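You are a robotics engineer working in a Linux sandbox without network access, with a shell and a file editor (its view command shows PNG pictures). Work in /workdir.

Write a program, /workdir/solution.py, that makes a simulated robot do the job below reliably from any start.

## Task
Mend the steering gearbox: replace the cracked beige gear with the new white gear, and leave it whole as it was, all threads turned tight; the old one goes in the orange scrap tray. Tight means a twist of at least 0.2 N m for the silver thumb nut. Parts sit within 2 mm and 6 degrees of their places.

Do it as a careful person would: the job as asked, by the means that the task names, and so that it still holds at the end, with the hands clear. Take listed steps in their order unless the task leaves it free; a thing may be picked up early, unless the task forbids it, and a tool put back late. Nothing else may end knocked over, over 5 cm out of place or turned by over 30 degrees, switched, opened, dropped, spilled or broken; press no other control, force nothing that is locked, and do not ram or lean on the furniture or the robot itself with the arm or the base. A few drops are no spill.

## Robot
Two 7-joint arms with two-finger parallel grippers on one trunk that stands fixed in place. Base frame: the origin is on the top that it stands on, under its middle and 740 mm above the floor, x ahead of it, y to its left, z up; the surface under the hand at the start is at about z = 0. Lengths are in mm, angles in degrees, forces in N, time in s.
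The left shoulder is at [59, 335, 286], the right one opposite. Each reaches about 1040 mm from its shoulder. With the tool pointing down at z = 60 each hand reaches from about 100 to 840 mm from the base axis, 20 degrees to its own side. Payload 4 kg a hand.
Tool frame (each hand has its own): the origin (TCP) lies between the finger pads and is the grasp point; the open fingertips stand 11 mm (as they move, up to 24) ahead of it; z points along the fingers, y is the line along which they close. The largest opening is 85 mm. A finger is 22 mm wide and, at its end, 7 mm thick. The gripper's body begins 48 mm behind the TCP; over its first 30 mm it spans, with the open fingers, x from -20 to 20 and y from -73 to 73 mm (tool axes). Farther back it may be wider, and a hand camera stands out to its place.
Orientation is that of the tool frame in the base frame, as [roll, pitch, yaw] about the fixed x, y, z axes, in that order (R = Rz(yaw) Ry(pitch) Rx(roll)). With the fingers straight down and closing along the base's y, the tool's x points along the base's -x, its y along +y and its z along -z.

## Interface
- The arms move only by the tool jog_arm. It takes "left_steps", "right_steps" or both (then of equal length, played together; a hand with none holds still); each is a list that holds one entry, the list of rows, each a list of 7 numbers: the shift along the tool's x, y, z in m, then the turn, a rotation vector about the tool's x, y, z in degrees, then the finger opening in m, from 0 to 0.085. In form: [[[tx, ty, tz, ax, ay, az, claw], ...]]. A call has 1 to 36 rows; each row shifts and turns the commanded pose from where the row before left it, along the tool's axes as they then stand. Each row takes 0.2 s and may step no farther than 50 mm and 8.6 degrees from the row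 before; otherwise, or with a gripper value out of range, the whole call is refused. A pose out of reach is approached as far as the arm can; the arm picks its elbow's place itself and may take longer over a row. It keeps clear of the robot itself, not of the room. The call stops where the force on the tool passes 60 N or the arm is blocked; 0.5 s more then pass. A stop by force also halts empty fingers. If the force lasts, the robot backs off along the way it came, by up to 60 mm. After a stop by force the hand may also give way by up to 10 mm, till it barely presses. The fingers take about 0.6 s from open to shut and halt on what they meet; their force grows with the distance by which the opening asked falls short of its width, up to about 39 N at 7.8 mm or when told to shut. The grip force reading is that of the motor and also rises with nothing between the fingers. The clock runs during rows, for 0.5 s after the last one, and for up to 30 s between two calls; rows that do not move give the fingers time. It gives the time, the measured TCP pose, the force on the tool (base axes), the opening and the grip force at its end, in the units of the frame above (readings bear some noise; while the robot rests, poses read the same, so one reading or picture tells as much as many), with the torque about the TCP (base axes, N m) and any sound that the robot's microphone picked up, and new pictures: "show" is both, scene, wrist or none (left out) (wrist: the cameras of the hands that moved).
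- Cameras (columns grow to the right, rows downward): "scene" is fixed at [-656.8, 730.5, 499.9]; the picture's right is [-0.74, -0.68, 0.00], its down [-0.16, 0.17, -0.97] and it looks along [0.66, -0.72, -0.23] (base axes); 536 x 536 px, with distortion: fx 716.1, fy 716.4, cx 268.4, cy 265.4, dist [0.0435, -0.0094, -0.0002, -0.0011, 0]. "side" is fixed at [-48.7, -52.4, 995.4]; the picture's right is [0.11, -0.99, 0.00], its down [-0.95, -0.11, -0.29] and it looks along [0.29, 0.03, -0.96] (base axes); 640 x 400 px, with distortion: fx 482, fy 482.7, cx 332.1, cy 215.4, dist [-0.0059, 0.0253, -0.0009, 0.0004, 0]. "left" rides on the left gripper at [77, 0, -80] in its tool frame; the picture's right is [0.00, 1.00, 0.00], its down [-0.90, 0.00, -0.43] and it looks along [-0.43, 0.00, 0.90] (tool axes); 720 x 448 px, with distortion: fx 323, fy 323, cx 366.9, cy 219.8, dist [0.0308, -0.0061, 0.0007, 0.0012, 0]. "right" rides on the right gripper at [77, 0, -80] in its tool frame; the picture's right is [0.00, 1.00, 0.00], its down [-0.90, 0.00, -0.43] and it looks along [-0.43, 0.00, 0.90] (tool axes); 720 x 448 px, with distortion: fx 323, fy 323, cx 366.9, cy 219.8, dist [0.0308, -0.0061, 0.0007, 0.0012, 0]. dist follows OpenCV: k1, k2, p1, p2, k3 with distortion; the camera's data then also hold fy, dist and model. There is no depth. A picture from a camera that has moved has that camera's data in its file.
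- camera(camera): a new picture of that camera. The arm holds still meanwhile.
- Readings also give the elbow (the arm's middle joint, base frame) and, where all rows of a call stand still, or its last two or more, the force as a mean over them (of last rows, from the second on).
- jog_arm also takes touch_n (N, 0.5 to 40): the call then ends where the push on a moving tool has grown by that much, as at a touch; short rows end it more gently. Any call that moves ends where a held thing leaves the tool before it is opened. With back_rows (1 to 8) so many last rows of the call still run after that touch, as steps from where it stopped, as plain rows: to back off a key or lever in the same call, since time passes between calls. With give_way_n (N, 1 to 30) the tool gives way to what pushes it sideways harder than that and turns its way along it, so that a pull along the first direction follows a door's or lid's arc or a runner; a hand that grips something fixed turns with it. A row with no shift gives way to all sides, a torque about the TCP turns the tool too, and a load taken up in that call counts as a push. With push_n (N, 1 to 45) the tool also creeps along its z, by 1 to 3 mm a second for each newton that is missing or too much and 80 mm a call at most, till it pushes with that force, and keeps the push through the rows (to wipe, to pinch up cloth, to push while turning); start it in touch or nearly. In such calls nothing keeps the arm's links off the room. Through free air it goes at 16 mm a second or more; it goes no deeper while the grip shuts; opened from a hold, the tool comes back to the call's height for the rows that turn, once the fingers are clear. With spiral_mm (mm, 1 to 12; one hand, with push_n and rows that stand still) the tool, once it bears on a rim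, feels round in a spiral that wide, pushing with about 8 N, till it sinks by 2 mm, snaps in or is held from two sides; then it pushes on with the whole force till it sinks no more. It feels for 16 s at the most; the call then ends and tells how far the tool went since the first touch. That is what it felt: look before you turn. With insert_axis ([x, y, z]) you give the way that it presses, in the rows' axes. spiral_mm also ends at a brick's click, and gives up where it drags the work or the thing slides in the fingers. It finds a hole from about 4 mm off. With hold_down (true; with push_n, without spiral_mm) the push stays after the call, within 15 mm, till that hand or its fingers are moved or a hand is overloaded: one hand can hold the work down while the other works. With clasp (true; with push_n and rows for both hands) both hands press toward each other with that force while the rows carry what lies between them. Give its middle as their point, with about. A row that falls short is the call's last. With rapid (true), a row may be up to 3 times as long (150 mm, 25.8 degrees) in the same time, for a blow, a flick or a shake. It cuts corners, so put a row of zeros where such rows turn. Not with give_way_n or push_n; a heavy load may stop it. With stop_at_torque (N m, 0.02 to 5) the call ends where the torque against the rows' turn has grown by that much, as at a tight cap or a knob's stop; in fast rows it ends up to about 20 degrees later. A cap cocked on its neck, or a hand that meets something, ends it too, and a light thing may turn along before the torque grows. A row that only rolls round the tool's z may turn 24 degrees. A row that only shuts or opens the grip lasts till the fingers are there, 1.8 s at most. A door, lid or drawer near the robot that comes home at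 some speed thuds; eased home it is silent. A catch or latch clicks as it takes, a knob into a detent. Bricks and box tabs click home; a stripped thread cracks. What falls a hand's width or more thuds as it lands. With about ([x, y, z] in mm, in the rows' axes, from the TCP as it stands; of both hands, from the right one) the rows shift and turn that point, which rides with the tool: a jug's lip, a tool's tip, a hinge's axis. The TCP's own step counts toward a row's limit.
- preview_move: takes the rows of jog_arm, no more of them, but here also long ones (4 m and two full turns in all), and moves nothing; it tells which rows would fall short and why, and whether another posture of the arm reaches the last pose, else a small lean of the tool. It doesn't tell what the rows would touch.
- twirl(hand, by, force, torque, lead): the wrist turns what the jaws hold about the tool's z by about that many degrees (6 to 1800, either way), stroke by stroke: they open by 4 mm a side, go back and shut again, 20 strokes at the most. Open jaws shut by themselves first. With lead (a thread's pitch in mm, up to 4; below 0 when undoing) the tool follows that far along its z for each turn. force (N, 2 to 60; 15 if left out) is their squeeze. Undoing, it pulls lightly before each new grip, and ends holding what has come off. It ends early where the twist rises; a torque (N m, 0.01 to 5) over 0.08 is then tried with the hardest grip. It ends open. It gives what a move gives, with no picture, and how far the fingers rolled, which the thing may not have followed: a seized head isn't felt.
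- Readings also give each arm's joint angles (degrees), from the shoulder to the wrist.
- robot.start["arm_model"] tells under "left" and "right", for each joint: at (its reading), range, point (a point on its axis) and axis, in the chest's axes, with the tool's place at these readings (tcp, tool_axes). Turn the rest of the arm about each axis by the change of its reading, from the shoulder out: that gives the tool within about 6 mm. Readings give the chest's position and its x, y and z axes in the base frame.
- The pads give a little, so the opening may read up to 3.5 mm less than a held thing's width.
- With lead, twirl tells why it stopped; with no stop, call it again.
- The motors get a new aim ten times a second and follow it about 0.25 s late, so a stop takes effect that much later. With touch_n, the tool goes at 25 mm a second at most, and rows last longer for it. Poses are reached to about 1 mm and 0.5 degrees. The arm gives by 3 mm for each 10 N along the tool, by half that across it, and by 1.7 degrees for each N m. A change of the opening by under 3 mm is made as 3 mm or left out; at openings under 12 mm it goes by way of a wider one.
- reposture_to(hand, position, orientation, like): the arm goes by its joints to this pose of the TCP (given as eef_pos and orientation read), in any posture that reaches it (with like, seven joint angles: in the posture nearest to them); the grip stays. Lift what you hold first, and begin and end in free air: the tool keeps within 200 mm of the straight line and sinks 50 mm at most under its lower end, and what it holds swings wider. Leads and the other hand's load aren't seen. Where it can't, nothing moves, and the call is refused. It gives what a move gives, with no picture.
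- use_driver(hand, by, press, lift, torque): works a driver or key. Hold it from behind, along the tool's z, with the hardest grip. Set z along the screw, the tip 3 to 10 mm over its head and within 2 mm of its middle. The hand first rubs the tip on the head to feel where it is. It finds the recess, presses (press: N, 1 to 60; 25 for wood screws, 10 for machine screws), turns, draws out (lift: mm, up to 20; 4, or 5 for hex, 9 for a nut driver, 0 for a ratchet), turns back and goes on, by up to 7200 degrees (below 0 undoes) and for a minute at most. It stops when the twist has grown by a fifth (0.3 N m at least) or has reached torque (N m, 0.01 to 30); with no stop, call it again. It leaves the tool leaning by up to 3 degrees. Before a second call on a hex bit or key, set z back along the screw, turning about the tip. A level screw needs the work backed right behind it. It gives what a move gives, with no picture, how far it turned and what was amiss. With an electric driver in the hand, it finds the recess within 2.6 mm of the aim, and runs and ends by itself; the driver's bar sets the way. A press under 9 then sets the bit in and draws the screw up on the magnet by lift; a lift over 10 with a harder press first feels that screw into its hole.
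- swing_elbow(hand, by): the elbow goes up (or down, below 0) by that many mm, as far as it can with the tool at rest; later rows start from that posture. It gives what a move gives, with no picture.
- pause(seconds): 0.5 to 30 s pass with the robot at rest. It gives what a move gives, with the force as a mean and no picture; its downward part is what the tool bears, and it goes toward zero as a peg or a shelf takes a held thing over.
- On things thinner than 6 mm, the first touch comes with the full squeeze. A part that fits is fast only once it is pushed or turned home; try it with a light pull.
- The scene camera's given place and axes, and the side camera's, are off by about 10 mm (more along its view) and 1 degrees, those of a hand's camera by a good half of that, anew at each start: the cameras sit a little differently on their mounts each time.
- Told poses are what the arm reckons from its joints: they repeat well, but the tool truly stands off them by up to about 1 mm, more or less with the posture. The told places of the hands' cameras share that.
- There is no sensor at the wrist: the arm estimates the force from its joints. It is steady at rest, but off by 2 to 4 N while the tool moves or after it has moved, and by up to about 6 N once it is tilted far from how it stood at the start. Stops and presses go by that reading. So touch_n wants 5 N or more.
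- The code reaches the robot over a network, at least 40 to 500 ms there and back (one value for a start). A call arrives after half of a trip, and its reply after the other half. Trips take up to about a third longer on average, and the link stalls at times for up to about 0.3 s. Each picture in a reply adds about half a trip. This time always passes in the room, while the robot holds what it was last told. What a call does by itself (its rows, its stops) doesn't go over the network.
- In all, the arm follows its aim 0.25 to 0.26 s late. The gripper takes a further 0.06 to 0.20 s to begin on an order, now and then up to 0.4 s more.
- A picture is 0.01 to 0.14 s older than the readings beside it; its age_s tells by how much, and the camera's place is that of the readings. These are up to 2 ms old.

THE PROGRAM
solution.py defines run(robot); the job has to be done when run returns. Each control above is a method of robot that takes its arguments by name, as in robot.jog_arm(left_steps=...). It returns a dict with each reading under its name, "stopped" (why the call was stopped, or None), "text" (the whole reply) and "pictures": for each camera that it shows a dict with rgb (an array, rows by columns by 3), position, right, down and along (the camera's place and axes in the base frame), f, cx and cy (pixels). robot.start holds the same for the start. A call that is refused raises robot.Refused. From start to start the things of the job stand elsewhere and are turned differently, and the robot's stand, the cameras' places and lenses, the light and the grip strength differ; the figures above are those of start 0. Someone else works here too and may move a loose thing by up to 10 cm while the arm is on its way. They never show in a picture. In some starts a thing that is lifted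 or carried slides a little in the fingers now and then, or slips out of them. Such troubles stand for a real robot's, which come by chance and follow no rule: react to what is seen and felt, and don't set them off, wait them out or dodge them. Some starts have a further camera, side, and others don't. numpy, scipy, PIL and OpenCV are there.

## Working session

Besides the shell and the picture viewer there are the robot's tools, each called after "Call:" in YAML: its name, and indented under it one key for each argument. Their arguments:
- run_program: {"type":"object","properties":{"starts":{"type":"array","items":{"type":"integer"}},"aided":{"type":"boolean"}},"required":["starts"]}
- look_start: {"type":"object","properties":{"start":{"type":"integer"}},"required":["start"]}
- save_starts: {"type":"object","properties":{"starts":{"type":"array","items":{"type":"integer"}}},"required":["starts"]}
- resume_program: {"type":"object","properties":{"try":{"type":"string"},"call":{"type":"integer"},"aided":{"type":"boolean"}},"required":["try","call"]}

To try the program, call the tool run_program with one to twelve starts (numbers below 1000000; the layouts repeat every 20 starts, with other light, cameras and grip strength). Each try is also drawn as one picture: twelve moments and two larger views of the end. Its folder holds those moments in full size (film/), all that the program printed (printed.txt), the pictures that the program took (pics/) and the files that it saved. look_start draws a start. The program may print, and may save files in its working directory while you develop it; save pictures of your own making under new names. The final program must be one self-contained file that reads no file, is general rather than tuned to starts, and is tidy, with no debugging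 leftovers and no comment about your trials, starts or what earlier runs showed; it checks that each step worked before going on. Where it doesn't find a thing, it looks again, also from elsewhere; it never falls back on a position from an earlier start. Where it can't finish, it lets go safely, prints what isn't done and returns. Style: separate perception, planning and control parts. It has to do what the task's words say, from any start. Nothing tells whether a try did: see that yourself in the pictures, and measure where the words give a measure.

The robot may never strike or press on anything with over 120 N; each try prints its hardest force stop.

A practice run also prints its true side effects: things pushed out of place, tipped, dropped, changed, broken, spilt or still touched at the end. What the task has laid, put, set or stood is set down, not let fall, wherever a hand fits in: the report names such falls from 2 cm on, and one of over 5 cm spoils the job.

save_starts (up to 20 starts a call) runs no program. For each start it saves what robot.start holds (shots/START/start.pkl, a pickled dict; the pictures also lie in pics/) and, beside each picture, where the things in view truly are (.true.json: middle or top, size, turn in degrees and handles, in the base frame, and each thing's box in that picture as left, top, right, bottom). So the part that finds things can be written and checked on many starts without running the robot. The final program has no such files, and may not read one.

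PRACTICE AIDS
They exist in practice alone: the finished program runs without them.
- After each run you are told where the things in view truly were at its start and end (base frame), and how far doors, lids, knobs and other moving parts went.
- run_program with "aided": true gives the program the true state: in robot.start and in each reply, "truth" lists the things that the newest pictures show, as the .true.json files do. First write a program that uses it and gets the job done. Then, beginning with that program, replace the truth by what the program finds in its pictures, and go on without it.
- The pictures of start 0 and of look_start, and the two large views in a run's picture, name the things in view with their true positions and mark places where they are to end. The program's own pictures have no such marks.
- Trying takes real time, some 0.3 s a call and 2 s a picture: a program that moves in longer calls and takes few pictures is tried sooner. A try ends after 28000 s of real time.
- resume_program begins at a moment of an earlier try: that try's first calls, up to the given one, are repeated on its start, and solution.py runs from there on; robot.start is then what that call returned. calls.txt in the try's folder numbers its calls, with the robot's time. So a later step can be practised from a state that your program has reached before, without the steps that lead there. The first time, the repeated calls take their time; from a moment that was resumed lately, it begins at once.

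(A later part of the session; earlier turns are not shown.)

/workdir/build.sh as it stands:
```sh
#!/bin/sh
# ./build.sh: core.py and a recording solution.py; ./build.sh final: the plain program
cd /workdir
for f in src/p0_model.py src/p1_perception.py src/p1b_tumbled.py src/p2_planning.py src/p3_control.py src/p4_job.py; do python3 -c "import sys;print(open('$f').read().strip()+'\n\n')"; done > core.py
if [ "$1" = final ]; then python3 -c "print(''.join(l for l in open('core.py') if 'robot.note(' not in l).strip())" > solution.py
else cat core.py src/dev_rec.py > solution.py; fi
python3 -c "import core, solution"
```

```bash
cd /workdir; ls runs/032_start194/pics | tail -80 | tr '\n' ' '; cat src/p3_control.py; cat src/dev_rec.py src/dev_resume.py
```

```text
409_right.json 409_right.png 412_right.json 412_right.png 421_right.json 421_right.png 427_right.json 427_right.png 429_right.json 429_right.png 439_right.json 439_right.png 445_right.json 445_right.png 446_right.json 446_right.png 454_right.json 454_right.png 461_right.json 461_right.png 464_right.json 464_right.png 476_right.json 476_right.png 483_right.json 483_right.png 485_right.json 485_right.png 493_right.json 493_right.png 499_right.json 499_right.png 501_right.json 501_right.png 513_right.json 513_right.png 519_right.json 519_right.png 521_right.json 521_right.png 529_right.json 529_right.png 535_right.json 535_right.png 537_right.json 537_right.png 553_right.json 553_right.png 559_right.json 559_right.png 561_right.json 561_right.png 574_right.json 574_right.png 581_right.json 581_right.png 583_right.json 583_right.png 596_right.json 596_right.png 602_right.json 602_right.png 604_right.json 604_right.png 612_right.json 612_right.png 619_right.json 619_right.png 621_right.json 621_right.png 630_right.json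 630_right.png 636_right.json 636_right.png 638_right.json 638_right.png 649_right.json 649_right.png 656_right.json 656_right.png # ======================================================================================
# Control
# ======================================================================================

MAX_ROWS = 36


class Link:
    """The robot and its newest readings."""

    def __init__(self, robot):
        self.robot, self.state = robot, robot.start

    def call(self, control, **arguments):
        """Runs a control and tells why it was stopped, if it was."""
        try:
            self.state = getattr(self.robot, control)(**arguments)
        except self.robot.Refused as refusal:
            raise Declined(f"{control} was refused: {refusal}") from refusal
        return self.state["stopped"]

    def picture(self, camera):
        return self.robot.camera(camera=camera)["pictures"][camera]


class Arm:
    """Turns poses into the rows of jog_arm, keeping track of the pose that it aims at."""

    def __init__(self, link, hand):
        self.link, self.hand = link, hand
        self.opening = WIDE_OPEN
        self.aim, self.aim_axes = self.position, self.axes
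        self.awkward = True     # its posture is not to be trusted, until it has taken the plain one

    def reading(self, name):
        return np.array(self.link.state[f"{self.hand}_{name}"], float)

    @property
    def position(self):
        return self.reading("eef_pos")

    @property
    def axes(self):
        return Rotation.from_euler("xyz", self.reading("orientation"), degrees=True)

    @property
    def width(self):
        return float(self.reading("gripper_width"))

    @property
    def pose(self):
        """The measured pose; the last joint tells which way round the hand has turned."""
        pose = pose_of(self.position, self.axes.as_matrix())
        about = arm_bearing(self.hand, pose) - SIDE[self.hand] * self.reading("joint angles")[6]
        pose[3] = about + wrap(pose[3] - about)
        return pose

    def solids(self):
        return arm_solids(self.hand, self.reading("joint angles")[0], self.reading("elbow"), self.pose)

    def call(self, control, **arguments):
        """Runs a control, and takes the pose where it leaves the hand as the aim."""
        try:
            return self.link.call(control, **arguments)
        finally:
            self.aim, self.aim_axes = self.position, self.axes

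    def row(self, shift=(0, 0, 0), turn=(0, 0, 0)):
        """A row in the tool's axes, with the aim moved on by it."""
        self.aim = self.aim + self.aim_axes.apply(shift)
        self.aim_axes = self.aim_axes * Rotation.from_rotvec(turn, degrees=True)
        return [float(v) for v in (*np.divide(shift, 1000), *turn, self.opening / 1000)]

    def row_to(self, pose):
        back, axes = self.aim_axes.inv(), Rotation.from_matrix(tool_axes(pose))
        return self.row(back.apply(pose[:3] - self.aim), (back * axes).as_rotvec(degrees=True))

    def grip_row(self, opening):
        self.opening = min(opening, WIDE_OPEN)
        return self.row()

    def roll_rows(self, angle, step=24.0, lead=0.0):
        """Rows that turn the hand clockwise, sinking by the lead in each turn."""
        count = max(1, int(np.ceil(abs(angle) / step)))
        return [self.row((0, 0, lead * angle / 360 / count), (0, 0, angle / count)) for _ in range(count)]

    def play(self, rows, **options):
        """Runs the rows and tells why they were stopped, if they were. The aim is then drawn
        toward the measured pose, so that the next move makes up for what this one lacked."""
        aim, aim_axes = self.aim, self.aim_axes
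        for first in range(0, len(rows), MAX_ROWS):
            steps = {f"{self.hand}_steps": [rows[first:first + MAX_ROWS]]}
            stopped = self.call("jog_arm", **steps, **options)
            if stopped:
                break
        shift, turn = aim - self.position, (self.axes.inv() * aim_axes).as_rotvec(degrees=True)
        astray = np.linalg.norm(shift) > 8 or np.linalg.norm(turn) > 4
        if not (stopped or astray or "push_n" in options):
            self.aim = self.position + 0.4 * shift
            self.aim_axes = self.axes * Rotation.from_rotvec(0.4 * turn, degrees=True)
        if stopped and (not options or "left the tool" in stopped):
            raise Trouble(f"the {self.hand} hand {stopped}")
        if astray and not stopped and "push_n" not in options:
            self.awkward = True
            raise OutOfReach(f"the {self.hand} hand falls short")
        return stopped

    def follow(self, path, step=42.0, **options):
        return self.play([self.row_to(pose) for pose in stepped(path, step, 7.5)], **options)

    def move(self, pose, step=42.0, **options):
        return self.follow([self.pose, pose], step, **options)

    def draw_back(self, distance, slant=0.0):
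        self.move(backed_off(self.pose, distance, slant), 20)

    def settle(self, pose, tolerance=0.45):
        """Goes to a pose, and corrects until the hand reads within the tolerance of it."""
        for _ in range(5):
            self.move(pose)
            error = self.pose - pose
            if np.hypot(*error[:2]) < tolerance and abs(error[3]) < tolerance:
                return

    def lower(self, pose, force=7.0):
        """Goes slowly toward a pose; tells whether something was touched on the way."""
        return bool(self.move(pose, 4.0, touch_n=force))

    def grip(self, opening):
        self.play([self.grip_row(opening)])

    def unwind(self, goal):
        """Takes the plain posture if the arm needs it to get to a pose. That may be refused while
        the hand is full; the next moves then do without it, so that the load can be set down."""
        swing = arm_bearing(self.hand, goal) - arm_bearing(self.hand, self.pose)
        if self.awkward:
            with suppress(Declined):
                self.reposture(ready_pose(self.hand))
        elif abs(self.reading("joint angles")[0] - SIDE[self.hand] * swing) > 165:
            self.awkward = True
            self.reposture(ready_pose(self.hand))

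    def reposture(self, pose):
        """Rises as far as it can, and goes by the joints to an upright pose with the elbow up."""
        with suppress(OutOfReach):
            self.move(at_height(self.pose, max(self.pose[2], pose[2])))
        orientation = Rotation.from_matrix(tool_axes(pose)).as_euler("xyz", degrees=True).tolist()
        stopped = self.call("reposture_to", hand=self.hand, position=pose[:3].tolist(),
                            orientation=orientation, like=list(map(float, plain_posture(self.hand, pose))))
        if stopped:
            raise Trouble(f"the {self.hand} hand {stopped}")
        self.awkward = False

    def withstands(self, torque):
        """Tries a clockwise twist on what lies between the fingers, and lets go of it."""
        stopped = self.call("twirl", hand=self.hand, by=20, torque=torque, lead=THREAD_PITCH)
        self.opening = self.width
        return "torque asked for" in (stopped or "")

    def feel_for_hole(self, reach):
        self.play([self.row(), self.row()], push_n=8, spiral_mm=reach)


class HandCamera:
    """Takes pictures with a hand's camera, placed in the same frame as that hand's poses."""

    def __init__(self, link, arm):
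        self.link, self.arm = link, arm
        self.mount = Mount()
        self.offsets = []

    def look(self):
        picture = self.link.picture(self.arm.hand)
        expected = self.arm.position + self.arm.axes.apply(CAMERA_IN_TOOL)
        self.offsets.append(picture["position"] - expected)
        return View(picture, self.mount, np.median(self.offsets, axis=0))




# ---- development only: records every call -------------------------------------------
import pickle as _pickle, time as _time, traceback as _traceback
class Recorder:
    def __init__(s, robot):
        s._r=robot; s.Refused=robot.Refused; s.start=robot.start; s._f=open('log.pkl','wb'); s._n=0; s._truth=[]; s._t=open('trace.txt','w')
        s._save('start',{},robot.start)
    def _save(s,name,kw,rep):
        rep=dict(rep)
        if rep.get('truth'): s._last=rep['truth']; s._truth=list({t['name']:t for t in s._truth+rep['truth']}.values())
        if rep.get('pictures'):
            rep['pictures']={c:{**p,'rgb':cv2.imencode('.png',p['rgb'])[1]} for c,p in rep['pictures'].items()}
        _pickle.dump((name,kw,rep),s._f); s._f.flush()
        if name=='jog_arm':
            h='left' if 'left_steps' in kw else 'right'; l=rep; o=l[h+'_orientation']
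            opt={k:v for k,v in kw.items() if not k.endswith('steps')}
            print(f"#{s._n} {l['t']:.0f} {h[0]} n{len(kw[h+'_steps'][0])} {opt or ''} p{l[h+'_eef_pos']} o{[round(o[0]%360-180,1),o[1],o[2]]} F{l[h+'_ft_force']} Tz{l[h+'_wrist_torque'][2]} w{l[h+'_gripper_width']} q{np.round(l[h+'_joint angles']).astype(int).tolist()} {(l['stopped'] or '')[:110]} {l.get('sound') or ''}".replace(', ',','),file=s._t,flush=True)
        elif name!='pause': print(f"#{s._n} {name} {kw} {rep.get('stopped') or ''}",file=s._t,flush=True)
    def note(s,*a): print('   ',*a,file=s._t,flush=True)
    def __getattr__(s,name):
        def f(**kw):
            rep=getattr(s._r,name)(**kw); s._n+=1; s._save(name,kw,rep); return rep
        return f
_run=run
def run(robot):
    robot=Recorder(robot)
    global print
    import builtins
    def print(*a,**k):
        builtins.print(*a,**k)
        if 'file' not in k: builtins.print('!!!',*a,file=robot._t,flush=True)
    try: _run(robot)
    except Exception: print(_traceback.format_exc()[-900:])


def _run(robot):
    d=_pickle.load(open('/workdir/state.pkl','rb')); m=Mechanic(robot)
    for h,(e,o) in d['mounts'].items(): m.cameras[h].mount.error=e; m.cameras[h].offsets=o
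    m.gearbox={h:Place(*p) for h,p in d['gearbox'].items()}; m.hand=d['hand']; box=m.gearbox[m.hand]
    m.overviews=[View(p,m.cameras[h].mount,p['position']-g) for p,h,g in d['views']]
    for t in m.things:
        p,t.seated,t.hand,t.rise=d['things'][t.name]; m.put(t,p and Place(*p))
    m.planner.solids['gearbox']=gearbox_solids(box,False); m.map_unknown(); m.rests={h:rest_pose(h,box.foot) for h in HANDS}
    for h in HANDS: m.planner.solids[h]=m.arms[h].solids()
    m.arm.opening=0; pose=m.arm.pose; pose[4:]=0; seat=m.bridge.seat(box); seat.foot[2]=pose[2]-24.8
    m.bridge.kind=replace(BRIDGE,grip_turns=(180*round((pose[3]-box.yaw)/180),))
    m.held,m.hold=m.bridge,Hold.of(m.bridge.kind,seat,pose,44)
    m.planner.solids['rail']=rail_solids(box.foot[0]+BENCH_DEPTH)
    for p in back_lookouts(box):
        m.travel(m.hand,p); m.overviews.append(m.look())
    m.map_unknown()
    for st in m.steps():
        if st[0].split()[0] in('drop','recover'):
            if not m.persist(*st): print('FAILED',st[0]); break
```

```bash
cd /workdir; sed -n 312,376p src/p4_job.py; grep -n "class Hold" -A62 src/p2_planning.py; cat runs/032_start194/pics/656_right.json
```

```text
            raise Trouble(f"the {self.held.name} has left the fingers")

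    def confirm_true_in_grip(self):
        """Looks whether the held part still hangs where it was gripped."""
        self.confirm_held()
        expected = self.hold.place_at(self.arm.pose)
        score, seen = measure_part(self.look(), self.held.kind, expected, 6)
        self.link.robot.note('in hand', self.held.name, round(score, 2), turned((seen.foot - expected.foot)[:2], -self.arm.pose[3]).round(2), round(seen.yaw - expected.yaw, 2))
        if score > 0.25 and np.hypot(*(seen.foot - expected.foot)[:2]) > 2.1:
            raise Trouble(f"the {self.held.name} has slid in the fingers")

    def within_reach(self, grasps):
        """Those of the grasps that their hand has a way to, with the cost of changing hands."""
        return [replace(grasp, cost=grasp.cost + self.switch_cost(grasp.hand)) for grasp in grasps
                if grasp and self.has_way(grasp.hand, grasp.before(HOVER), hand_balls(grasp.opening))]

    def choose_grasp(self, part, hands):
        """An upright grasp by one of these hands, or else a leaning one by any; or None."""
        options = []
        for takers, leans, detour in ((hands, [0], 0), (self.gearbox, LEANS, 40)):
            if part.place.tumbled is None and all(cost > detour for cost, _ in options):
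                grasps = (self.planner.grasp(hand, part, part.place, leans, self.arms[hand].pose[3])
                          for hand in takers)
                options += [(grasp.cost + detour, grasp) for grasp in self.within_reach(grasps)]
        return min(options, key=lambda option: option[0], default=(0, None))[1]

    def pick_up(self, part, hands):
        """Picks a part up from where it lies, following it if it has been moved."""
        for _ in range(TRIES):
            if part.lost:
                self.find(part)
            planned = self.choose_grasp(part, hands)
            if not planned:
                return self.salvage(part)
            self.travel(planned.hand, planned.before(HOVER), planned.opening)
            expected = part.place
            if not self.sight(self.look(), part, expected.foot):
                self.find(part)
                if part.kind.apart(part.place, expected) < 4:
                    return self.salvage(part)
                continue
            grasp = planned.refitted(part.kind, part.place)
            self.link.robot.note('pick', part.name, planned.pose.round(1), planned.slant, round(planned.cost), (grasp.pose - planned.pose).round(1))
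            if np.abs(grasp.pose - planned.pose).max() < 4:
                part.lost = True
                self.take_hold(grasp, part.kind)
                return self.lift(part, part.place, grasp)
        raise Trouble(f"the {part.name} does not stay where it is seen")

    def salvage(self, part):
        """Pinches a part that no ordinary grasp gets at, and draws it out: a plate straight up."""
        part.lost = True
        grasps = self.within_reach(self.planner.pinch(hand, part) for hand in self.gearbox)
        if not grasps:
            raise Trouble(f"no hand can get at the {part.name}")
        grasp = min(grasps, key=lambda grasp: grasp.cost)
        self.link.robot.note('pinch', grasp.hand, grasp.pose.round(1), grasp.width, round(grasp.cost))
        with self.planner.attempt(grasp.pose):
            self.travel(grasp.hand, grasp.before(HOVER), grasp.opening)
            self.descend(grasp, 40, 4)
            self.close_on(grasp.width, 3)
            pose = self.arm.pose
            out = backed_off(pose + 3 * UP, HOVER) if part.kind.is_round else pose + (STUD_TOP + 20) * UP
            if self.arm.move(out, 5, touch_n=18):
                self.arm.lower(pose)
169:class Hold:
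170-    """How a part hangs in a hand, and how the hand sets it down."""
171-    kind: Kind
172-    foot: np.ndarray        # in the tool's frame
173-    axes: np.ndarray        # of the part, in the tool's frame
174-    opening: float          # that lets it go
175-    attitude: tuple         # lean and tip of the hand that sets it down
176-    sure: bool = True       # the part was upright when it was gripped
177-
178-    @staticmethod
179-    def of(kind, place, pose, opening):
180-        back = tool_axes(pose).T
181-        return Hold(kind, back @ (place.foot - pose[:3]), back @ place.axes, opening,
182-                    tuple(pose[4:]), place.tumbled is None)
183-
184-    @property
185-    def is_plain(self):
186-        return self.sure and not any(self.attitude)
187-
188-    @property
189-    def slant(self):
190-        """Of the hand's way to where it sets the part down: an unsure hold comes from above."""
191-        return 0.0 if self.sure else -self.attitude[0]
192-
193-    @property
194-    def part_balls(self):
195-        balls = part_balls(self.kind)
196-        balls[:, :3] = self.foot + balls[:, :3] @ self.axes.T
197-        return balls
198-
199-    @property
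200-    def balls(self):
201-        return np.vstack([hand_balls(self.opening), self.part_balls])
202-
203-    def place_at(self, pose):
204-        axes = tool_axes(pose)
205-        return Place(pose[:3] + axes @ self.foot, bearing(axes @ self.axes[:, 0]))
206-
207-    def poses_for(self, feet, headings):
208-        """Poses with these headings that stand the part on these points."""
209-        level = np.array([0, 0, 0, 0, *self.attitude], float)
210-        poses = level + np.outer(headings, TWIST)
211-        poses[:, :2] = (feet - tool_axes(poses) @ self.foot)[:, :2]
212-        poses[:, 2] = feet[..., 2] - min(lowest_point(level, self.part_balls),
213-                                         lowest_point(level, hand_balls(self.opening)) + 0.5)
214-        return poses
215-
216-    def righted(self, reach=1.0):
217-        """The same hold, with the attitude that lets the part down lowest, and a round one most
218-        nearly upright, within that share of the range of leans."""
219-        def awkwardness(hold):
220-            pose = hold.poses_for(np.zeros(3), 0)[0]
221-            tilt = np.degrees(np.arccos(np.clip(tool_axes(pose)[2] @ hold.axes[:, 2], -1, 1)))
222-            height = carried(pose, hold.part_balls)[:, 2].mean()
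223-            return height + 0.1 * np.hypot(*hold.attitude) + 0.8 * tilt * self.kind.is_round
224-
225-        angles = np.arange(-36, 37, 4)
226-        attitudes = grid(np.linspace(*LEAN_RANGE, 28), [0]) if self.kind.is_round else grid(angles, angles)
227-        return min((replace(self, attitude=tuple(reach * pair)) for pair in attitudes), key=awkwardness)
228-
229-
230-@dataclass
231-class Grasp:
{"position": [472.4, -260.8, 177.0], "right": [0.2583, -0.9661, -0.0048], "down": [-0.8714, -0.2351, 0.4304], "along": [-0.4169, -0.1069, -0.9026], "f": 323.0, "cx": 366.9, "cy": 219.8, "fy": 323.0, "dist": [0.0308, -0.0061, 0.0007, 0.0012, 0], "model": "radial", "age_s": 0.038}
```

```bash
cd /workdir; python3 - <<'E'
import cv2,numpy as np
d='runs/032_start194/pics/'
names=['412','427','446','461','464','476','483','485','493','499','513','529']
ims=[]
for n in names:
    im=cv2.imread(d+n+'_right.png')[140:448,207:527].copy()
    cv2.putText(im,n,(5,20),0,0.7,(0,255,255),2); ims.append(im)
cv2.imwrite('/tmp/t/m194.png',np.vstack([np.hstack(ims[i:i+4]) for i in range(0,12,4)]))
E
```

```text
(no output)
```

View /tmp/t/m194.png

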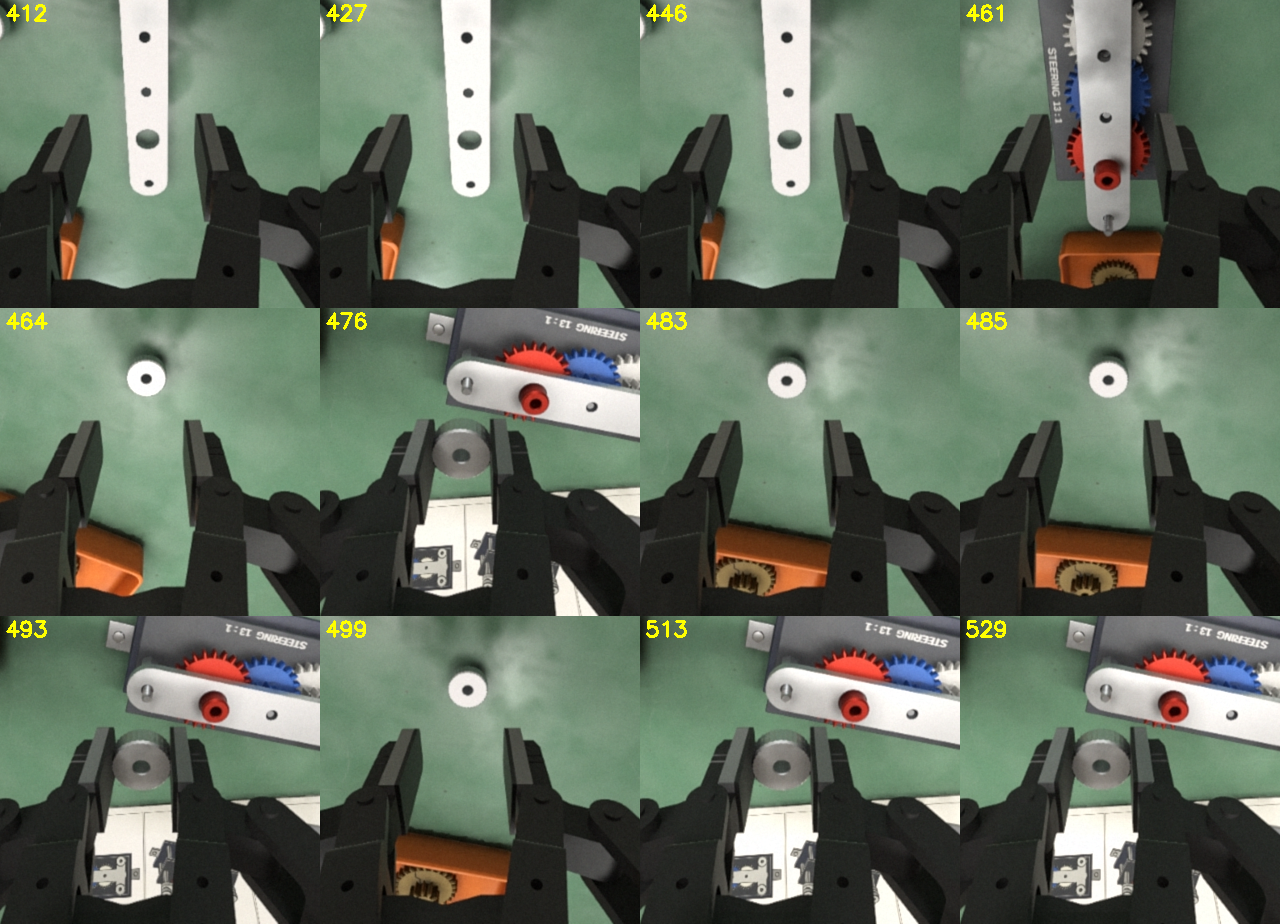

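```bash
cd /workdir; ls runs/032_start194/pics/*.png | head -45 | xargs -n1 basename | tr '\n' ' '; echo; grep -h "in hand" runs/0*/trace.txt | awk '{print}' | wc -l; for f in runs/0*/trace.txt; do echo $f $(grep -h "in hand" $f | sed 's/ *in hand//' | awk '{$1=$1};1' | sed -E 's/(new|blue|red) gear/\1/; s/(first|second|third) nut/nut/' | tr '\n' ';'); done | grep nut | tail -45 | cut -c1-330
```

```text
000_left.png 000_right.png 000_scene.png 000_side.png 009_left.png 012_left.png 014_left.png 017_right.png 019_right.png 022_right.png 033_left.png 036_left.png 038_left.png 041_left.png 043_left.png 050_right.png 052_right.png 055_right.png 057_right.png 060_right.png 064_right.png 066_right.png 069_right.png 072_right.png 132_right.png 192_right.png 247_right.png 262_right.png 266_right.png 280_right.png 284_right.png 299_right.png 306_left.png 319_left.png 327_left.png 332_right.png 350_right.png 360_right.png 364_right.png 375_right.png 385_right.png 388_right.png 400_right.png 409_right.png 412_right.png 
1191
runs/018_start48/trace.txt nut 1 0.65 [-1.05 0.55] 0.0;nut 2 0.44 [-1.21 0.09] 0.0;nut 3 0.66 [-0.33 -0.02] 0.0;bridge 0.73 [-0.21 0.63] 0.0;red 0.47 [0.3 0.31] 0.0;
runs/018_start49/trace.txt new 0.72 [-0.28 0.11] 0.0;nut 1 0.74 [-1.73 -0.11] 0.0;nut 2 0.63 [-2.21 0.04] 0.0;nut 3 0.68 [-0.48 -0. ] 0.0;bridge 0.71 [-0.23 0.33] 0.0;red 0.37 [0.02 0.43] 0.0;blue 0.46 [0.12 0.29] 0.0;cracked gear 0.53 [ 0.77 -0.29] 0.0;new 0.61 [-0.63 -0.23] 0.0;new 0.71 [-0.14 0.68] 0.0;blue 0.66 [ 0.44 -0.42]
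runs/018_start50/trace.txt nut 1 0.48 [-0.17 0.06] 0.0;nut 2 0.5 [ 0.04 -0.25] 0.0;nut 3 0.63 [-0.89 -0.04] 0.0;bridge 0.42 [-0.71 0.24] -0.45;red 0.41 [ 0.02 -0.3 ] 0.0;blue 0.51 [-0.36 1.22] 0.0;cracked gear 0.54 [-0.74 -0.65] 0.0;new 0.63 [-0.05 -0.17] 0.0;
runs/018_start51/trace.txt nut 1 0.48 [ 0.79 -0.68] 0.0;nut 2 0.51 [ 0.17 -0.7 ] 0.0;nut 3 0.47 [-1.31 -0.31] 0.0;bridge 0.32 [-0.37 -0.11] -0.6;red 0.45 [-0.84 0.08] 0.0;blue 0.47 [ 0.06 -0.54] 0.0;cracked gear 0.53 [-0.12 -0.36] 0.0;new 0.73 [-0.2 -0.06] 0.0;
runs/018_start53/trace.txt nut 1 0.58 [-2.44 -0.34] 0.0;nut 2 0.37 [-0.1 -0.13] 0.0;nut 3 0.63 [-2.16 0.56] 0.0;bridge 0.69 [-0.36 0.07] 0.15;red 0.37 [-0.65 0.19] 0.0;blue 0.59 [-0.57 -0.05] 0.0;cracked gear 0.56 [-0.93 -0.07] 0.0;new 0.52 [-0.13 0.51] 0.0;new 0.63 [0.35 0.09] 0.0;new 0.64 [-0.02 0.32] 0.0;blue 0.61 [-0.27 0.06
runs/019_start40/trace.txt nut 1 0.7 [-0.62 -0.29] 0.0;nut 3 0.63 [-0.01 -0.52] 0.0;bridge 0.7 [-0.32 -0.03] -0.15;red 0.37 [-0.38 0.34] 0.0;blue 0.52 [-0.34 -0.05] 0.0;cracked gear 0.6 [ 0.88 -0.23] 0.0;cracked gear 0.63 [-0.62 -0.21] 0.0;new 0.69 [0.62 0.1 ] 0.0;new 0.63 [-0.05 -0.27] 0.0;new 0.57 [ 0.19 -0. ] 0.0;blue 0.61 [ 
runs/019_start43/trace.txt nut 1 0.31 [-1.13 -0.01] 0.0;nut 2 0.33 [ 0.11 -0.3 ] 0.0;nut 3 0.77 [-0.34 0.3 ] 0.0;bridge 0.71 [-0.59 0.27] 0.0;red 0.44 [-0.25 0.3 ] 0.0;blue 0.6 [ 0.22 -0.07] 0.0;cracked gear 0.59 [0.24 0.79] 0.0;cracked gear 0.46 [-0.28 0.15] 0.0;new 0.6 [-0.25 -0.37] 0.0;new 0.67 [-0.23 0.2 ] 0.0;blue 0.54 [0.4
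runs/019_start44/trace.txt nut 1 0.27 [-0.74 0.5 ] 0.0;nut 2 0.37 [0.44 0.32] 0.0;nut 3 0.5 [ 1.29 -0.17] 0.0;bridge 0.47 [0.28 0.48] 0.15;red 0.45 [0.21 0.31] 0.0;blue 0.59 [ 0.63 -0.02] 0.0;cracked gear 0.61 [0.02 0.42] 0.0;new 0.56 [-0.66 0.22] 0.0;new 0.5 [ 1.62 -0.59] 0.0;blue 0.45 [0.47 0.53] 0.0;blue 0.48 [0.97 0.18] 0.0;
runs/019_start47/trace.txt nut 1 0.68 [-0.96 -0.55] 0.0;nut 2 0.61 [-1.7 -0.52] 0.0;nut 3 0.64 [-2. -0.72] 0.0;bridge 0.69 [-0.52 0.38] 0.0;red 0.44 [-0.18 -0.4 ] 0.0;blue 0.66 [-0.24 -0.67] 0.0;cracked gear 0.51 [ 0.19 -0.13] 0.0;new 0.74 [-0.09 -0.17] 0.0;new 0.73 [-0.69 -0.75] 0.0;blue 0.53 [ 0.25 -0.43] 0.0;blue 0.5 [-0.59 -
runs/020_start100/trace.txt nut 1 0.69 [ 0.41 -0.42] 0.0;nut 2 0.67 [-0.26 -0.54] 0.0;nut 3 0.67 [-0.8 -0.48] 0.0;bridge 0.68 [ 0.16 -0.63] 0.15;red 0.4 [ 0.67 -0.02] 0.0;blue 0.5 [ 0.45 -0.7 ] 0.0;cracked gear 0.56 [-0.06 -0.42] 0.0;new 0.65 [1.4 0.24] 0.0;new 0.56 [ 1.24 -0.17] 0.0;blue 0.6 [ 0.2 -0.26] 0.0;blue 0.36 [ 0.23 -0
runs/020_start101/trace.txt new 0.5 [-0.39 0.18] 0.0;nut 1 0.52 [-1.69 0.31] 0.0;nut 2 0.51 [-1.86 0.18] 0.0;nut 3 0.63 [-1.77 0.09] 0.0;bridge 0.47 [-1.23 0.02] 0.0;red 0.41 [-0.72 -0.27] 0.0;blue 0.59 [ 0.09 -0.2 ] 0.0;cracked gear 0.63 [-0.55 -0.03] 0.0;new 0.59 [ 0.06 -0.21] 0.0;new 0.61 [-0.38 -0.42] 0.0;blue 0.52 [-0.12 0.
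runs/020_start102/trace.txt new 0.7 [-0.39 0.07] 0.0;nut 1 0.68 [-0.84 -0.42] 0.0;nut 2 0.66 [-0.86 -0.24] 0.0;nut 3 0.64 [-1. -0.36] 0.0;bridge 0.5 [-1.05 0.03] 0.0;red 0.65 [-1.54 0.11] 0.0;blue 0.56 [-1.06 -0.26] 0.0;cracked gear 0.59 [-0.96 -0.24] 0.0;new 0.7 [-0.44 -0.08] 0.0;new 0.67 [-0.68 -0.16] 0.0;blue 0.47 [-0.09 0.28
runs/020_start103/trace.txt nut 1 0.31 [-0.93 -0.34] 0.0;nut 2 0.34 [0.02 0.44] 0.0;nut 3 0.79 [-0.76 0.67] 0.0;bridge 0.7 [-0.56 0.3 ] 0.0;red 0.44 [-0.47 0.4 ] 0.0;blue 0.6 [ 0.27 -0.09] 0.0;cracked gear 0.61 [-0.14 0.06] 0.0;cracked gear 0.47 [-0.35 1.01] 0.0;new 0.61 [-0.67 0.4 ] 0.0;new 0.67 [-0.76 0.42] 0.0;blue 0.52 [0.02
runs/020_start104/trace.txt nut 1 0.41 [-1.74 0.33] 0.0;nut 2 0.43 [-0.56 0.32] 0.0;nut 3 0.51 [0.61 0.47] 0.0;bridge 0.44 [-0.47 0.14] -0.15;red 0.46 [-0.05 0.42] 0.0;blue 0.55 [-0.24 0.34] 0.0;cracked gear 0.59 [0.25 0.14] 0.0;new 0.56 [ 0.46 -0.37] 0.0;new 0.51 [ 0.18 -0.3 ] 0.0;blue 0.43 [-0.5 0.38] 0.0;blue 0.61 [0.02 0.04]
runs/020_start105/trace.txt nut 1 0.47 [0.13 0.39] 0.0;nut 2 0.47 [-0.32 0.11] 0.0;nut 3 0.52 [0.34 0.32] 0.0;bridge 0.47 [-0.48 0.3 ] 0.0;red 0.41 [ 0.69 -0.19] 0.0;blue 0.59 [ 0.24 -0.23] 0.0;cracked gear 0.63 [ 0.73 -0.41] 0.0;new 0.65 [-0.69 0.11] 0.0;new 0.68 [-0.94 -0.12] 0.0;blue 0.5 [0.23 0. ] 0.0;blue 0.55 [-0.02 0.16] 
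runs/020_start106/trace.txt nut 1 0.63 [0.18 0.11] 0.0;nut 2 0.6 [ 0.12 -0.18] 0.0;nut 3 0.68 [-0.88 -0.08] 0.0;bridge 0.64 [-0.85 -0.21] 0.0;red 0.41 [-0.53 -0.07] 0.0;blue 0.62 [ 0.59 -0.55] 0.0;cracked gear 0.51 [-0.16 -0.39] 0.0;cracked gear 0.68 [ 0.13 -0.14] 0.0;new 0.6 [-0.34 0.22] 0.0;new 0.62 [0.03 0.14] 0.0;blue 0.53 [
runs/020_start107/trace.txt nut 1 0.57 [-0.72 -0.08] 0.0;nut 2 0.51 [0.3 0.13] 0.0;nut 3 0.56 [-1.41 -0.42] 0.0;bridge 0.66 [-0.36 0.24] 0.0;red 0.41 [-0.06 0.15] 0.0;blue 0.55 [0.2 0.06] 0.0;cracked gear 0.48 [0.11 0.14] 0.0;new 0.7 [ 0.09 -0.46] 0.0;new 0.6 [ 0.17 -0.42] 0.0;blue 0.6 [-0.03 -0.07] 0.0;blue 0.49 [-0.66 0.01] 0.
runs/020_start108/trace.txt nut 1 0.26 [ 0.99 -0.58] 0.0;nut 2 0.71 [ 1.48 -0.29] 0.0;nut 3 0.76 [ 0.15 -0.16] 0.0;bridge 0.7 [-0.88 -0.23] 0.0;red 0.48 [-0.94 0.44] 0.0;blue 0.65 [ 0.32 -0.55] 0.0;cracked gear 0.66 [ 0.24 -0.09] 0.0;cracked gear 0.53 [-0.04 0.2 ] 0.0;new 0.65 [-0.09 -0.04] 0.0;new 0.72 [0.77 0.41] 0.0;blue 0.59
runs/020_start109/trace.txt new 0.67 [-0.48 -0.71] 0.0;nut 1 0.6 [-0.02 0. ] 0.0;nut 2 0.54 [-0.03 -0.46] 0.0;nut 3 0.58 [-1.65 -0.57] 0.0;bridge 0.69 [-1.13 -0.54] 0.15;red 0.35 [-1.11 0.16] 0.0;blue 0.56 [ 0.22 -0.54] 0.0;cracked gear 0.48 [ 0.59 -0.36] 0.0;new 0.66 [0.05 0.13] 0.0;new 0.64 [-0.85 0.02] 0.0;blue 0.62 [-0.44 -0
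runs/020_start110/trace.txt nut 1 0.52 [-0.13 -0.25] 0.0;nut 2 0.53 [-1.56 -0.04] 0.0;nut 3 0.62 [-0.32 -0.35] 0.0;bridge 0.46 [-0.79 0.07] 0.45;red 0.39 [-0.4 -0.18] 0.0;blue 0.56 [0.11 0.11] 0.0;cracked gear 0.55 [-0.49 -0.31] 0.0;new 0.68 [ 0.05 -0.75] 0.0;new 0.64 [-0.16 -0.26] 0.0;blue 0.59 [-0.75 -0.07] 0.0;blue 0.49 [-0.1
runs/020_start111/trace.txt nut 1 0.78 [-0.42 -0.43] 0.0;nut 2 0.74 [-0.72 -0.14] 0.0;nut 3 0.79 [-1.09 0.21] 0.0;bridge 0.7 [-0.4 -0. ] 0.0;red 0.4 [ 0.04 -0.13] 0.0;blue 0.44 [0.16 0.27] 0.0;cracked gear 0.44 [ 0.55 -0.61] 0.0;new 0.66 [-0.03 0.4 ] 0.0;new 0.63 [-0.63 -0.48] 0.0;blue 0.54 [-0.64 -0.6 ] 0.0;blue 0.57 [-2.93 -0.
runs/021_start112/trace.txt new 0.68 [-0.3 -1.74] 0.0;blue 0.52 [-2.63 0.69] 0.0;blue 0.56 [-0.21 0.56] 0.0;red 0.4 [0.88 0.67] 0.0;bridge 0.69 [-0.37 0.01] -0.15;nut 0.48 [0.48 0.34] 0.0;nut 0.46 [-0.07 -0.22] 0.0;nut 0.49 [-0.64 0.03] 0.0;
runs/021_start114/trace.txt new 0.62 [ 0.04 -0.46] 0.0;blue 0.44 [ 0. -0.32] 0.0;red 0.31 [ 0.4 -0.44] 0.0;bridge 0.68 [-0.21 0.22] 0.0;nut 0.47 [-1.43 -0.25] 0.0;nut 0.42 [ 0.42 -0.04] 0.0;nut 0.44 [-0.09 -0.34] 0.0;
runs/021_start115/trace.txt new 0.67 [-0.23 -0.52] 0.0;blue 0.45 [-0.78 0.23] 0.0;red 0.31 [1.23 0.11] 0.0;bridge 0.63 [-0.01 0.32] 0.15;nut 0.46 [0.27 0.32] 0.0;nut 0.5 [0.54 0.33] 0.0;nut 0.39 [-1.78 0.15] 0.0;
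runs/021_start116/trace.txt new 0.65 [-0.3 -0.2] 0.0;blue 0.52 [-0.19 0.14] 0.0;red 0.39 [0.18 0.06] 0.0;bridge 0.67 [-0.81 0.53] -0.15;nut 0.49 [0.66 0.44] 0.0;nut 0.51 [-0.65 -0.17] 0.0;nut 0.45 [-0.62 0.13] 0.0;
runs/021_start117/trace.txt new 0.57 [0.87 0.28] 0.0;blue 0.48 [ 0.67 -0.08] 0.0;red 0.27 [1.24 0.24] 0.0;bridge 0.54 [-0.28 0.47] 0.0;nut 0.49 [-0. 0.12] 0.0;nut 0.41 [ 0.16 -0.61] 0.0;nut 0.41 [ 0.13 -0.02] 0.0;
runs/021_start118/trace.txt new 0.67 [ 0.52 -0.22] 0.0;blue 0.62 [-0.88 0.06] 0.0;red 0.37 [0.77 0.07] 0.0;bridge 0.35 [-0.23 0.74] 0.15;nut 0.38 [-1.36 0.08] 0.0;nut 0.42 [-2.06 -0. ] 0.0;nut 0.44 [-1.53 -0.06] 0.0;
runs/021_start119/trace.txt new 0.53 [0.14 0.49] 0.0;blue 0.54 [0.5 0.33] 0.0;red 0.35 [0.06 0.35] 0.0;bridge 0.59 [0.19 0.36] -0.15;nut 0.53 [0.1 0.26] 0.0;nut 0.44 [-1.01 0.16] 0.0;nut 0.43 [-0.48 0.37] 0.0;
runs/021_start120/trace.txt new 0.65 [0.16 0.26] 0.0;blue 0.49 [-0.05 -0.22] 0.0;red 0.32 [ 0.38 -0.11] 0.0;bridge 0.61 [-0.41 0.04] 0.15;nut 0.5 [-0.31 -0.48] 0.0;nut 0.46 [-0.71 -0.42] 0.0;nut 0.42 [-0.1 -0.54] 0.0;
runs/021_start121/trace.txt new 0.61 [-0.03 -0.3 ] 0.0;blue 0.6 [0.07 0.01] 0.0;red 0.35 [ 1.31 -0.64] 0.0;bridge 0.47 [ 0.29 -0.45] 0.6;nut 0.36 [-1.15 -0.5 ] 0.0;nut 0.45 [-0.08 -0.33] 0.0;nut 0.42 [-0.99 -0.29] 0.0;
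runs/021_start122/trace.txt new 0.66 [-0.11 -0.38] 0.0;blue 0.56 [-0.36 -0.21] 0.0;red 0.53 [-1.12 0.17] 0.0;bridge 0.5 [-0.39 -0.28] 0.15;nut 0.43 [-0.99 0.21] 0.0;nut 0.35 [-0.5 -0.32] 0.0;nut 0.33 [-0.11 0.07] 0.0;
runs/022_start124/trace.txt new 0.5 [ 0.56 -0.36] 0.0;blue 0.51 [-0.28 0.49] 0.0;red 0.34 [ 0.56 -0.21] 0.0;bridge 0.43 [-0.07 0.19] -0.6;nut 0.33 [-1.44 -0.5 ] 0.0;nut 0.37 [-0.71 0.05] 0.0;nut 0.47 [-2.79 0.2 ] 0.0;nut 0.43 [-0.14 -0.19] 0.0;
runs/022_start125/trace.txt new 0.66 [-0.25 -0.65] 0.0;blue 0.55 [-0.42 -0.14] 0.0;red 0.34 [-0.45 -0.27] 0.0;bridge 0.46 [-1.12 -0.5 ] 0.15;nut 0.35 [-1.44 0.05] 0.0;nut 0.37 [-0.77 -0.68] 0.0;nut 0.46 [-2.6 -0.69] 0.0;nut 0.44 [-1.73 -0.32] 0.0;
runs/022_start126/trace.txt new 0.65 [ 0.4 -0.59] 0.0;blue 0.54 [-0.42 -0.42] 0.0;red 0.36 [ 0.39 -0.45] 0.0;bridge 0.56 [ 0.26 -0.27] 0.15;nut 0.45 [ 0.73 -0.15] 0.0;nut 0.42 [0.57 0.29] 0.0;nut 0.55 [-0.18 -0.46] 0.0;
runs/022_start128/trace.txt new 0.69 [0.39 0.37] 0.0;blue 0.58 [0.44 0.32] 0.0;red 0.43 [ 0.55 -0.14] 0.0;bridge 0.57 [ 0.77 -0.21] 0.0;nut 0.37 [0.24 0.56] 0.0;nut 0.48 [0.38 0.41] 0.0;nut 0.67 [-0.48 0.14] 0.0;
runs/022_start131/trace.txt new 0.66 [ 1.12 -0.11] 0.0;blue 0.61 [ 0.28 -0.19] 0.0;red 0.39 [ 0.71 -0.32] 0.0;bridge 0.57 [-0.82 -0.09] 0.0;nut 0.42 [-1.28 -0.13] 0.0;nut 0.39 [ 0.14 -0.17] 0.0;nut 0.39 [-0.58 -0.02] 0.0;
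runs/022_start132/trace.txt new 0.55 [-0.03 -0.03] 0.0;blue 0.41 [0.73 0.21] 0.0;red 0.31 [ 0.55 -0.12] 0.0;bridge 0.69 [0.38 0.35] 0.0;nut 0.49 [ 1.98 -0.15] 0.0;nut 0.43 [ 0.55 -0.05] 0.0;nut 0.42 [0.54 0.19] 0.0;
runs/022_start133/trace.txt new 0.7 [-0.02 -0.62] 0.0;blue 0.66 [-5.4 -0.59] 0.0;blue 0.62 [ 0.37 -0.84] 0.0;red 0.39 [ 0.71 -0.38] 0.0;bridge 0.45 [-0.65 -0.12] 0.6;nut 0.42 [-0.01 -0.18] 0.0;nut 0.53 [0.27 0.97] 0.0;nut 0.72 [-0.86 -0.54] 0.0;
runs/022_start136/trace.txt new 0.69 [-1.16 -0.02] 0.0;blue 0.54 [-0.13 0.4 ] 0.0;red 0.37 [-0.08 0.23] 0.0;bridge 0.58 [-1.15 0.22] 0.15;nut 0.47 [-0.71 0.2 ] 0.0;nut 0.47 [-1.51 0.8 ] 0.0;nut 0.42 [-0.98 -0.45] 0.0;
runs/022_start142/trace.txt new 0.72 [0.12 0.24] 0.0;blue 0.67 [-3.81 -0.05] 0.0;blue 0.62 [-0.42 -0.42] 0.0;red 0.51 [1.09 0.03] 0.0;bridge 0.47 [-0.36 0.17] -0.15;nut 0.56 [ 0. -0.11] 0.0;nut 0.42 [0.01 0.66] 0.0;nut 0.44 [-0.77 0.55] 0.0;
runs/022_start143/trace.txt new 0.73 [0.51 0.24] 0.0;blue 0.65 [ 0.36 -0.26] 0.0;red 0.41 [-0.28 -0.02] 0.0;bridge 0.6 [ 0.05 -0.49] 0.0;nut 0.48 [ 0.21 -0.09] 0.0;nut 0.56 [-0.11 0.24] 0.0;nut 0.79 [-0.82 -0.27] 0.0;
runs/022_start148/trace.txt new 0.74 [-0.45 -0.32] 0.0;blue 0.65 [-0.14 -0.12] 0.0;red 0.47 [ 0.54 -0.44] 0.0;bridge 0.57 [ 0.07 -0.34] 0.0;nut 0.42 [-0.84 -0.07] 0.0;nut 0.45 [-0.23 0.66] 0.0;nut 0.64 [-0.08 -0.18] 0.0;
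runs/022_start153/trace.txt new 0.72 [ 0.04 -0.41] 0.0;blue 0.64 [-0.34 -0.4 ] 0.0;red 0.45 [ 0.74 -0.37] 0.0;bridge 0.72 [-0.26 -0.3 ] 0.0;nut 0.4 [-0.9 -0.89] 0.0;nut 0.57 [-1.46 0.08] 0.0;nut 0.64 [-0.84 -0.56] 0.0;
runs/029_start129/trace.txt new 0.66 [0.31 0.23] 0.0;blue 0.45 [-0.02 0.12] 0.0;red 0.31 [ 0.47 -0.33] 0.0;bridge 0.7 [-0.94 -0.32] 0.15;nut 0.47 [-0.63 0.51] 0.0;nut 0.47 [ 0.75 -0.07] 0.0;nut 0.41 [0.05 0.12] 0.0;
runs/029_start135/trace.txt new 0.61 [-0.49 0.01] 0.0;blue 0.41 [0.17 0.12] 0.0;red 0.24 [0.85 0.08] 0.0;bridge 0.59 [0.42 0.02] -0.15;nut 0.41 [-1.02 -0.14] 0.0;nut 0.47 [-0.75 0.66] 0.0;nut 0.37 [-0.37 -0.06] 0.0;
```

```bash
cd /workdir; cp -r src src_v8b 2>/dev/null; ./build.sh; tail -3 solution.py
```

```text
        if 'file' not in k: builtins.print('!!!',*a,file=robot._t,flush=True)
    try: _run(robot)
    except Exception: print(_traceback.format_exc()[-900:])
```

Call:
run_program:
  starts: [194]
  aided: true

```text
start 194: the program ran to its end; ended at 1421 s after 623 calls; force stops 0; side effects: none; picture: runs/033_start194/film.png
truly, at the start (base frame, mm): new white gear middle [128.0, 220.0, 10.0], turned 129.0 degrees; blue middle gear middle [200.0, -17.0, 76.0], turned -90.0 degrees; red output gear middle [200.0, -54.0, 93.0], turned -90.0 degrees; silver bridge plate middle [200.0, -15.0, 96.0], turned -90.0 degrees; silver thumb nut middle [168.0, 62.0, 108.0], turned -90.0 degrees; silver thumb nut middle [232.0, 62.0, 108.0], turned -90.0 degrees; silver thumb nut middle [200.0, -94.0, 108.0], turned -90.0 degrees; cracked beige gear middle [200.0, 21.0, 66.0], turned -90.0 degrees; scrap top [200.0, -290.0, 4.0], turned -90.0 degrees; gearbox leaflet middle [441.0, 62.0, 133.0],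 turned -73.0 degrees; motor pinion middle [200.0, 58.0, 61.0], turned to 0.0 degrees (shut 0.0, open 360.0); orange scrap tray middle [200.0, -290.0, 15.0], turned -90.0 degrees
truly, at the end (base frame, mm): new white gear middle [200.0, 20.0, 66.0], turned -146.0 degrees; blue middle gear middle [200.0, -17.0, 76.0], turned -94.0 degrees; red output gear middle [200.0, -54.0, 93.0], turned -115.0 degrees; silver bridge plate middle [200.0, -16.0, 96.0], turned -90.0 degrees; silver thumb nut middle [220.0, 179.0, 8.0], turned 37.0 degrees; silver thumb nut middle [200.0, 260.0, 8.0], turned 10.0 degrees; silver thumb nut middle [398.0, -281.0, 8.0], turned -72.0 degrees; cracked beige gear middle [201.0, -289.0, 14.0], turned -51.0 degrees; scrap top [200.0, -290.0, 4.0], turned -90.0 degrees
truly, parts that move: motor pinion turns from 0 (shut) to 360 (open) degrees: 0 at the start, 0 to 0 on the way, 0 at the end
Trying to fit the red gear: the red gear has slid in the fingers
Trying to screw the third nut tight: the third nut has slid in the fingers
Trying to screw the third nut tight: the fingers shut to 0.0 mm, not 24.6
Trying to screw the third nut tight: the third nut has slid in the fingers
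Trying to screw the third nut tight: the third nut has slid in the fingers
Trying to screw the third nut tight: the third nut has slid in the fingers
Trying to screw the third nut tight: the third nut has slid in the fingers
Trying to screw the third nut tight: the third nut has slid in the fingers
Trying to screw the third nut tight: the third nut has slid in the fingers
Trying to screw the third nut tight: the third nut has slid in the fingers
Trying to screw the third nut tight: the third nut has slid in the fingers
Not done: screw the third nut tight; screw the second nut tight; screw the first nut tight
```

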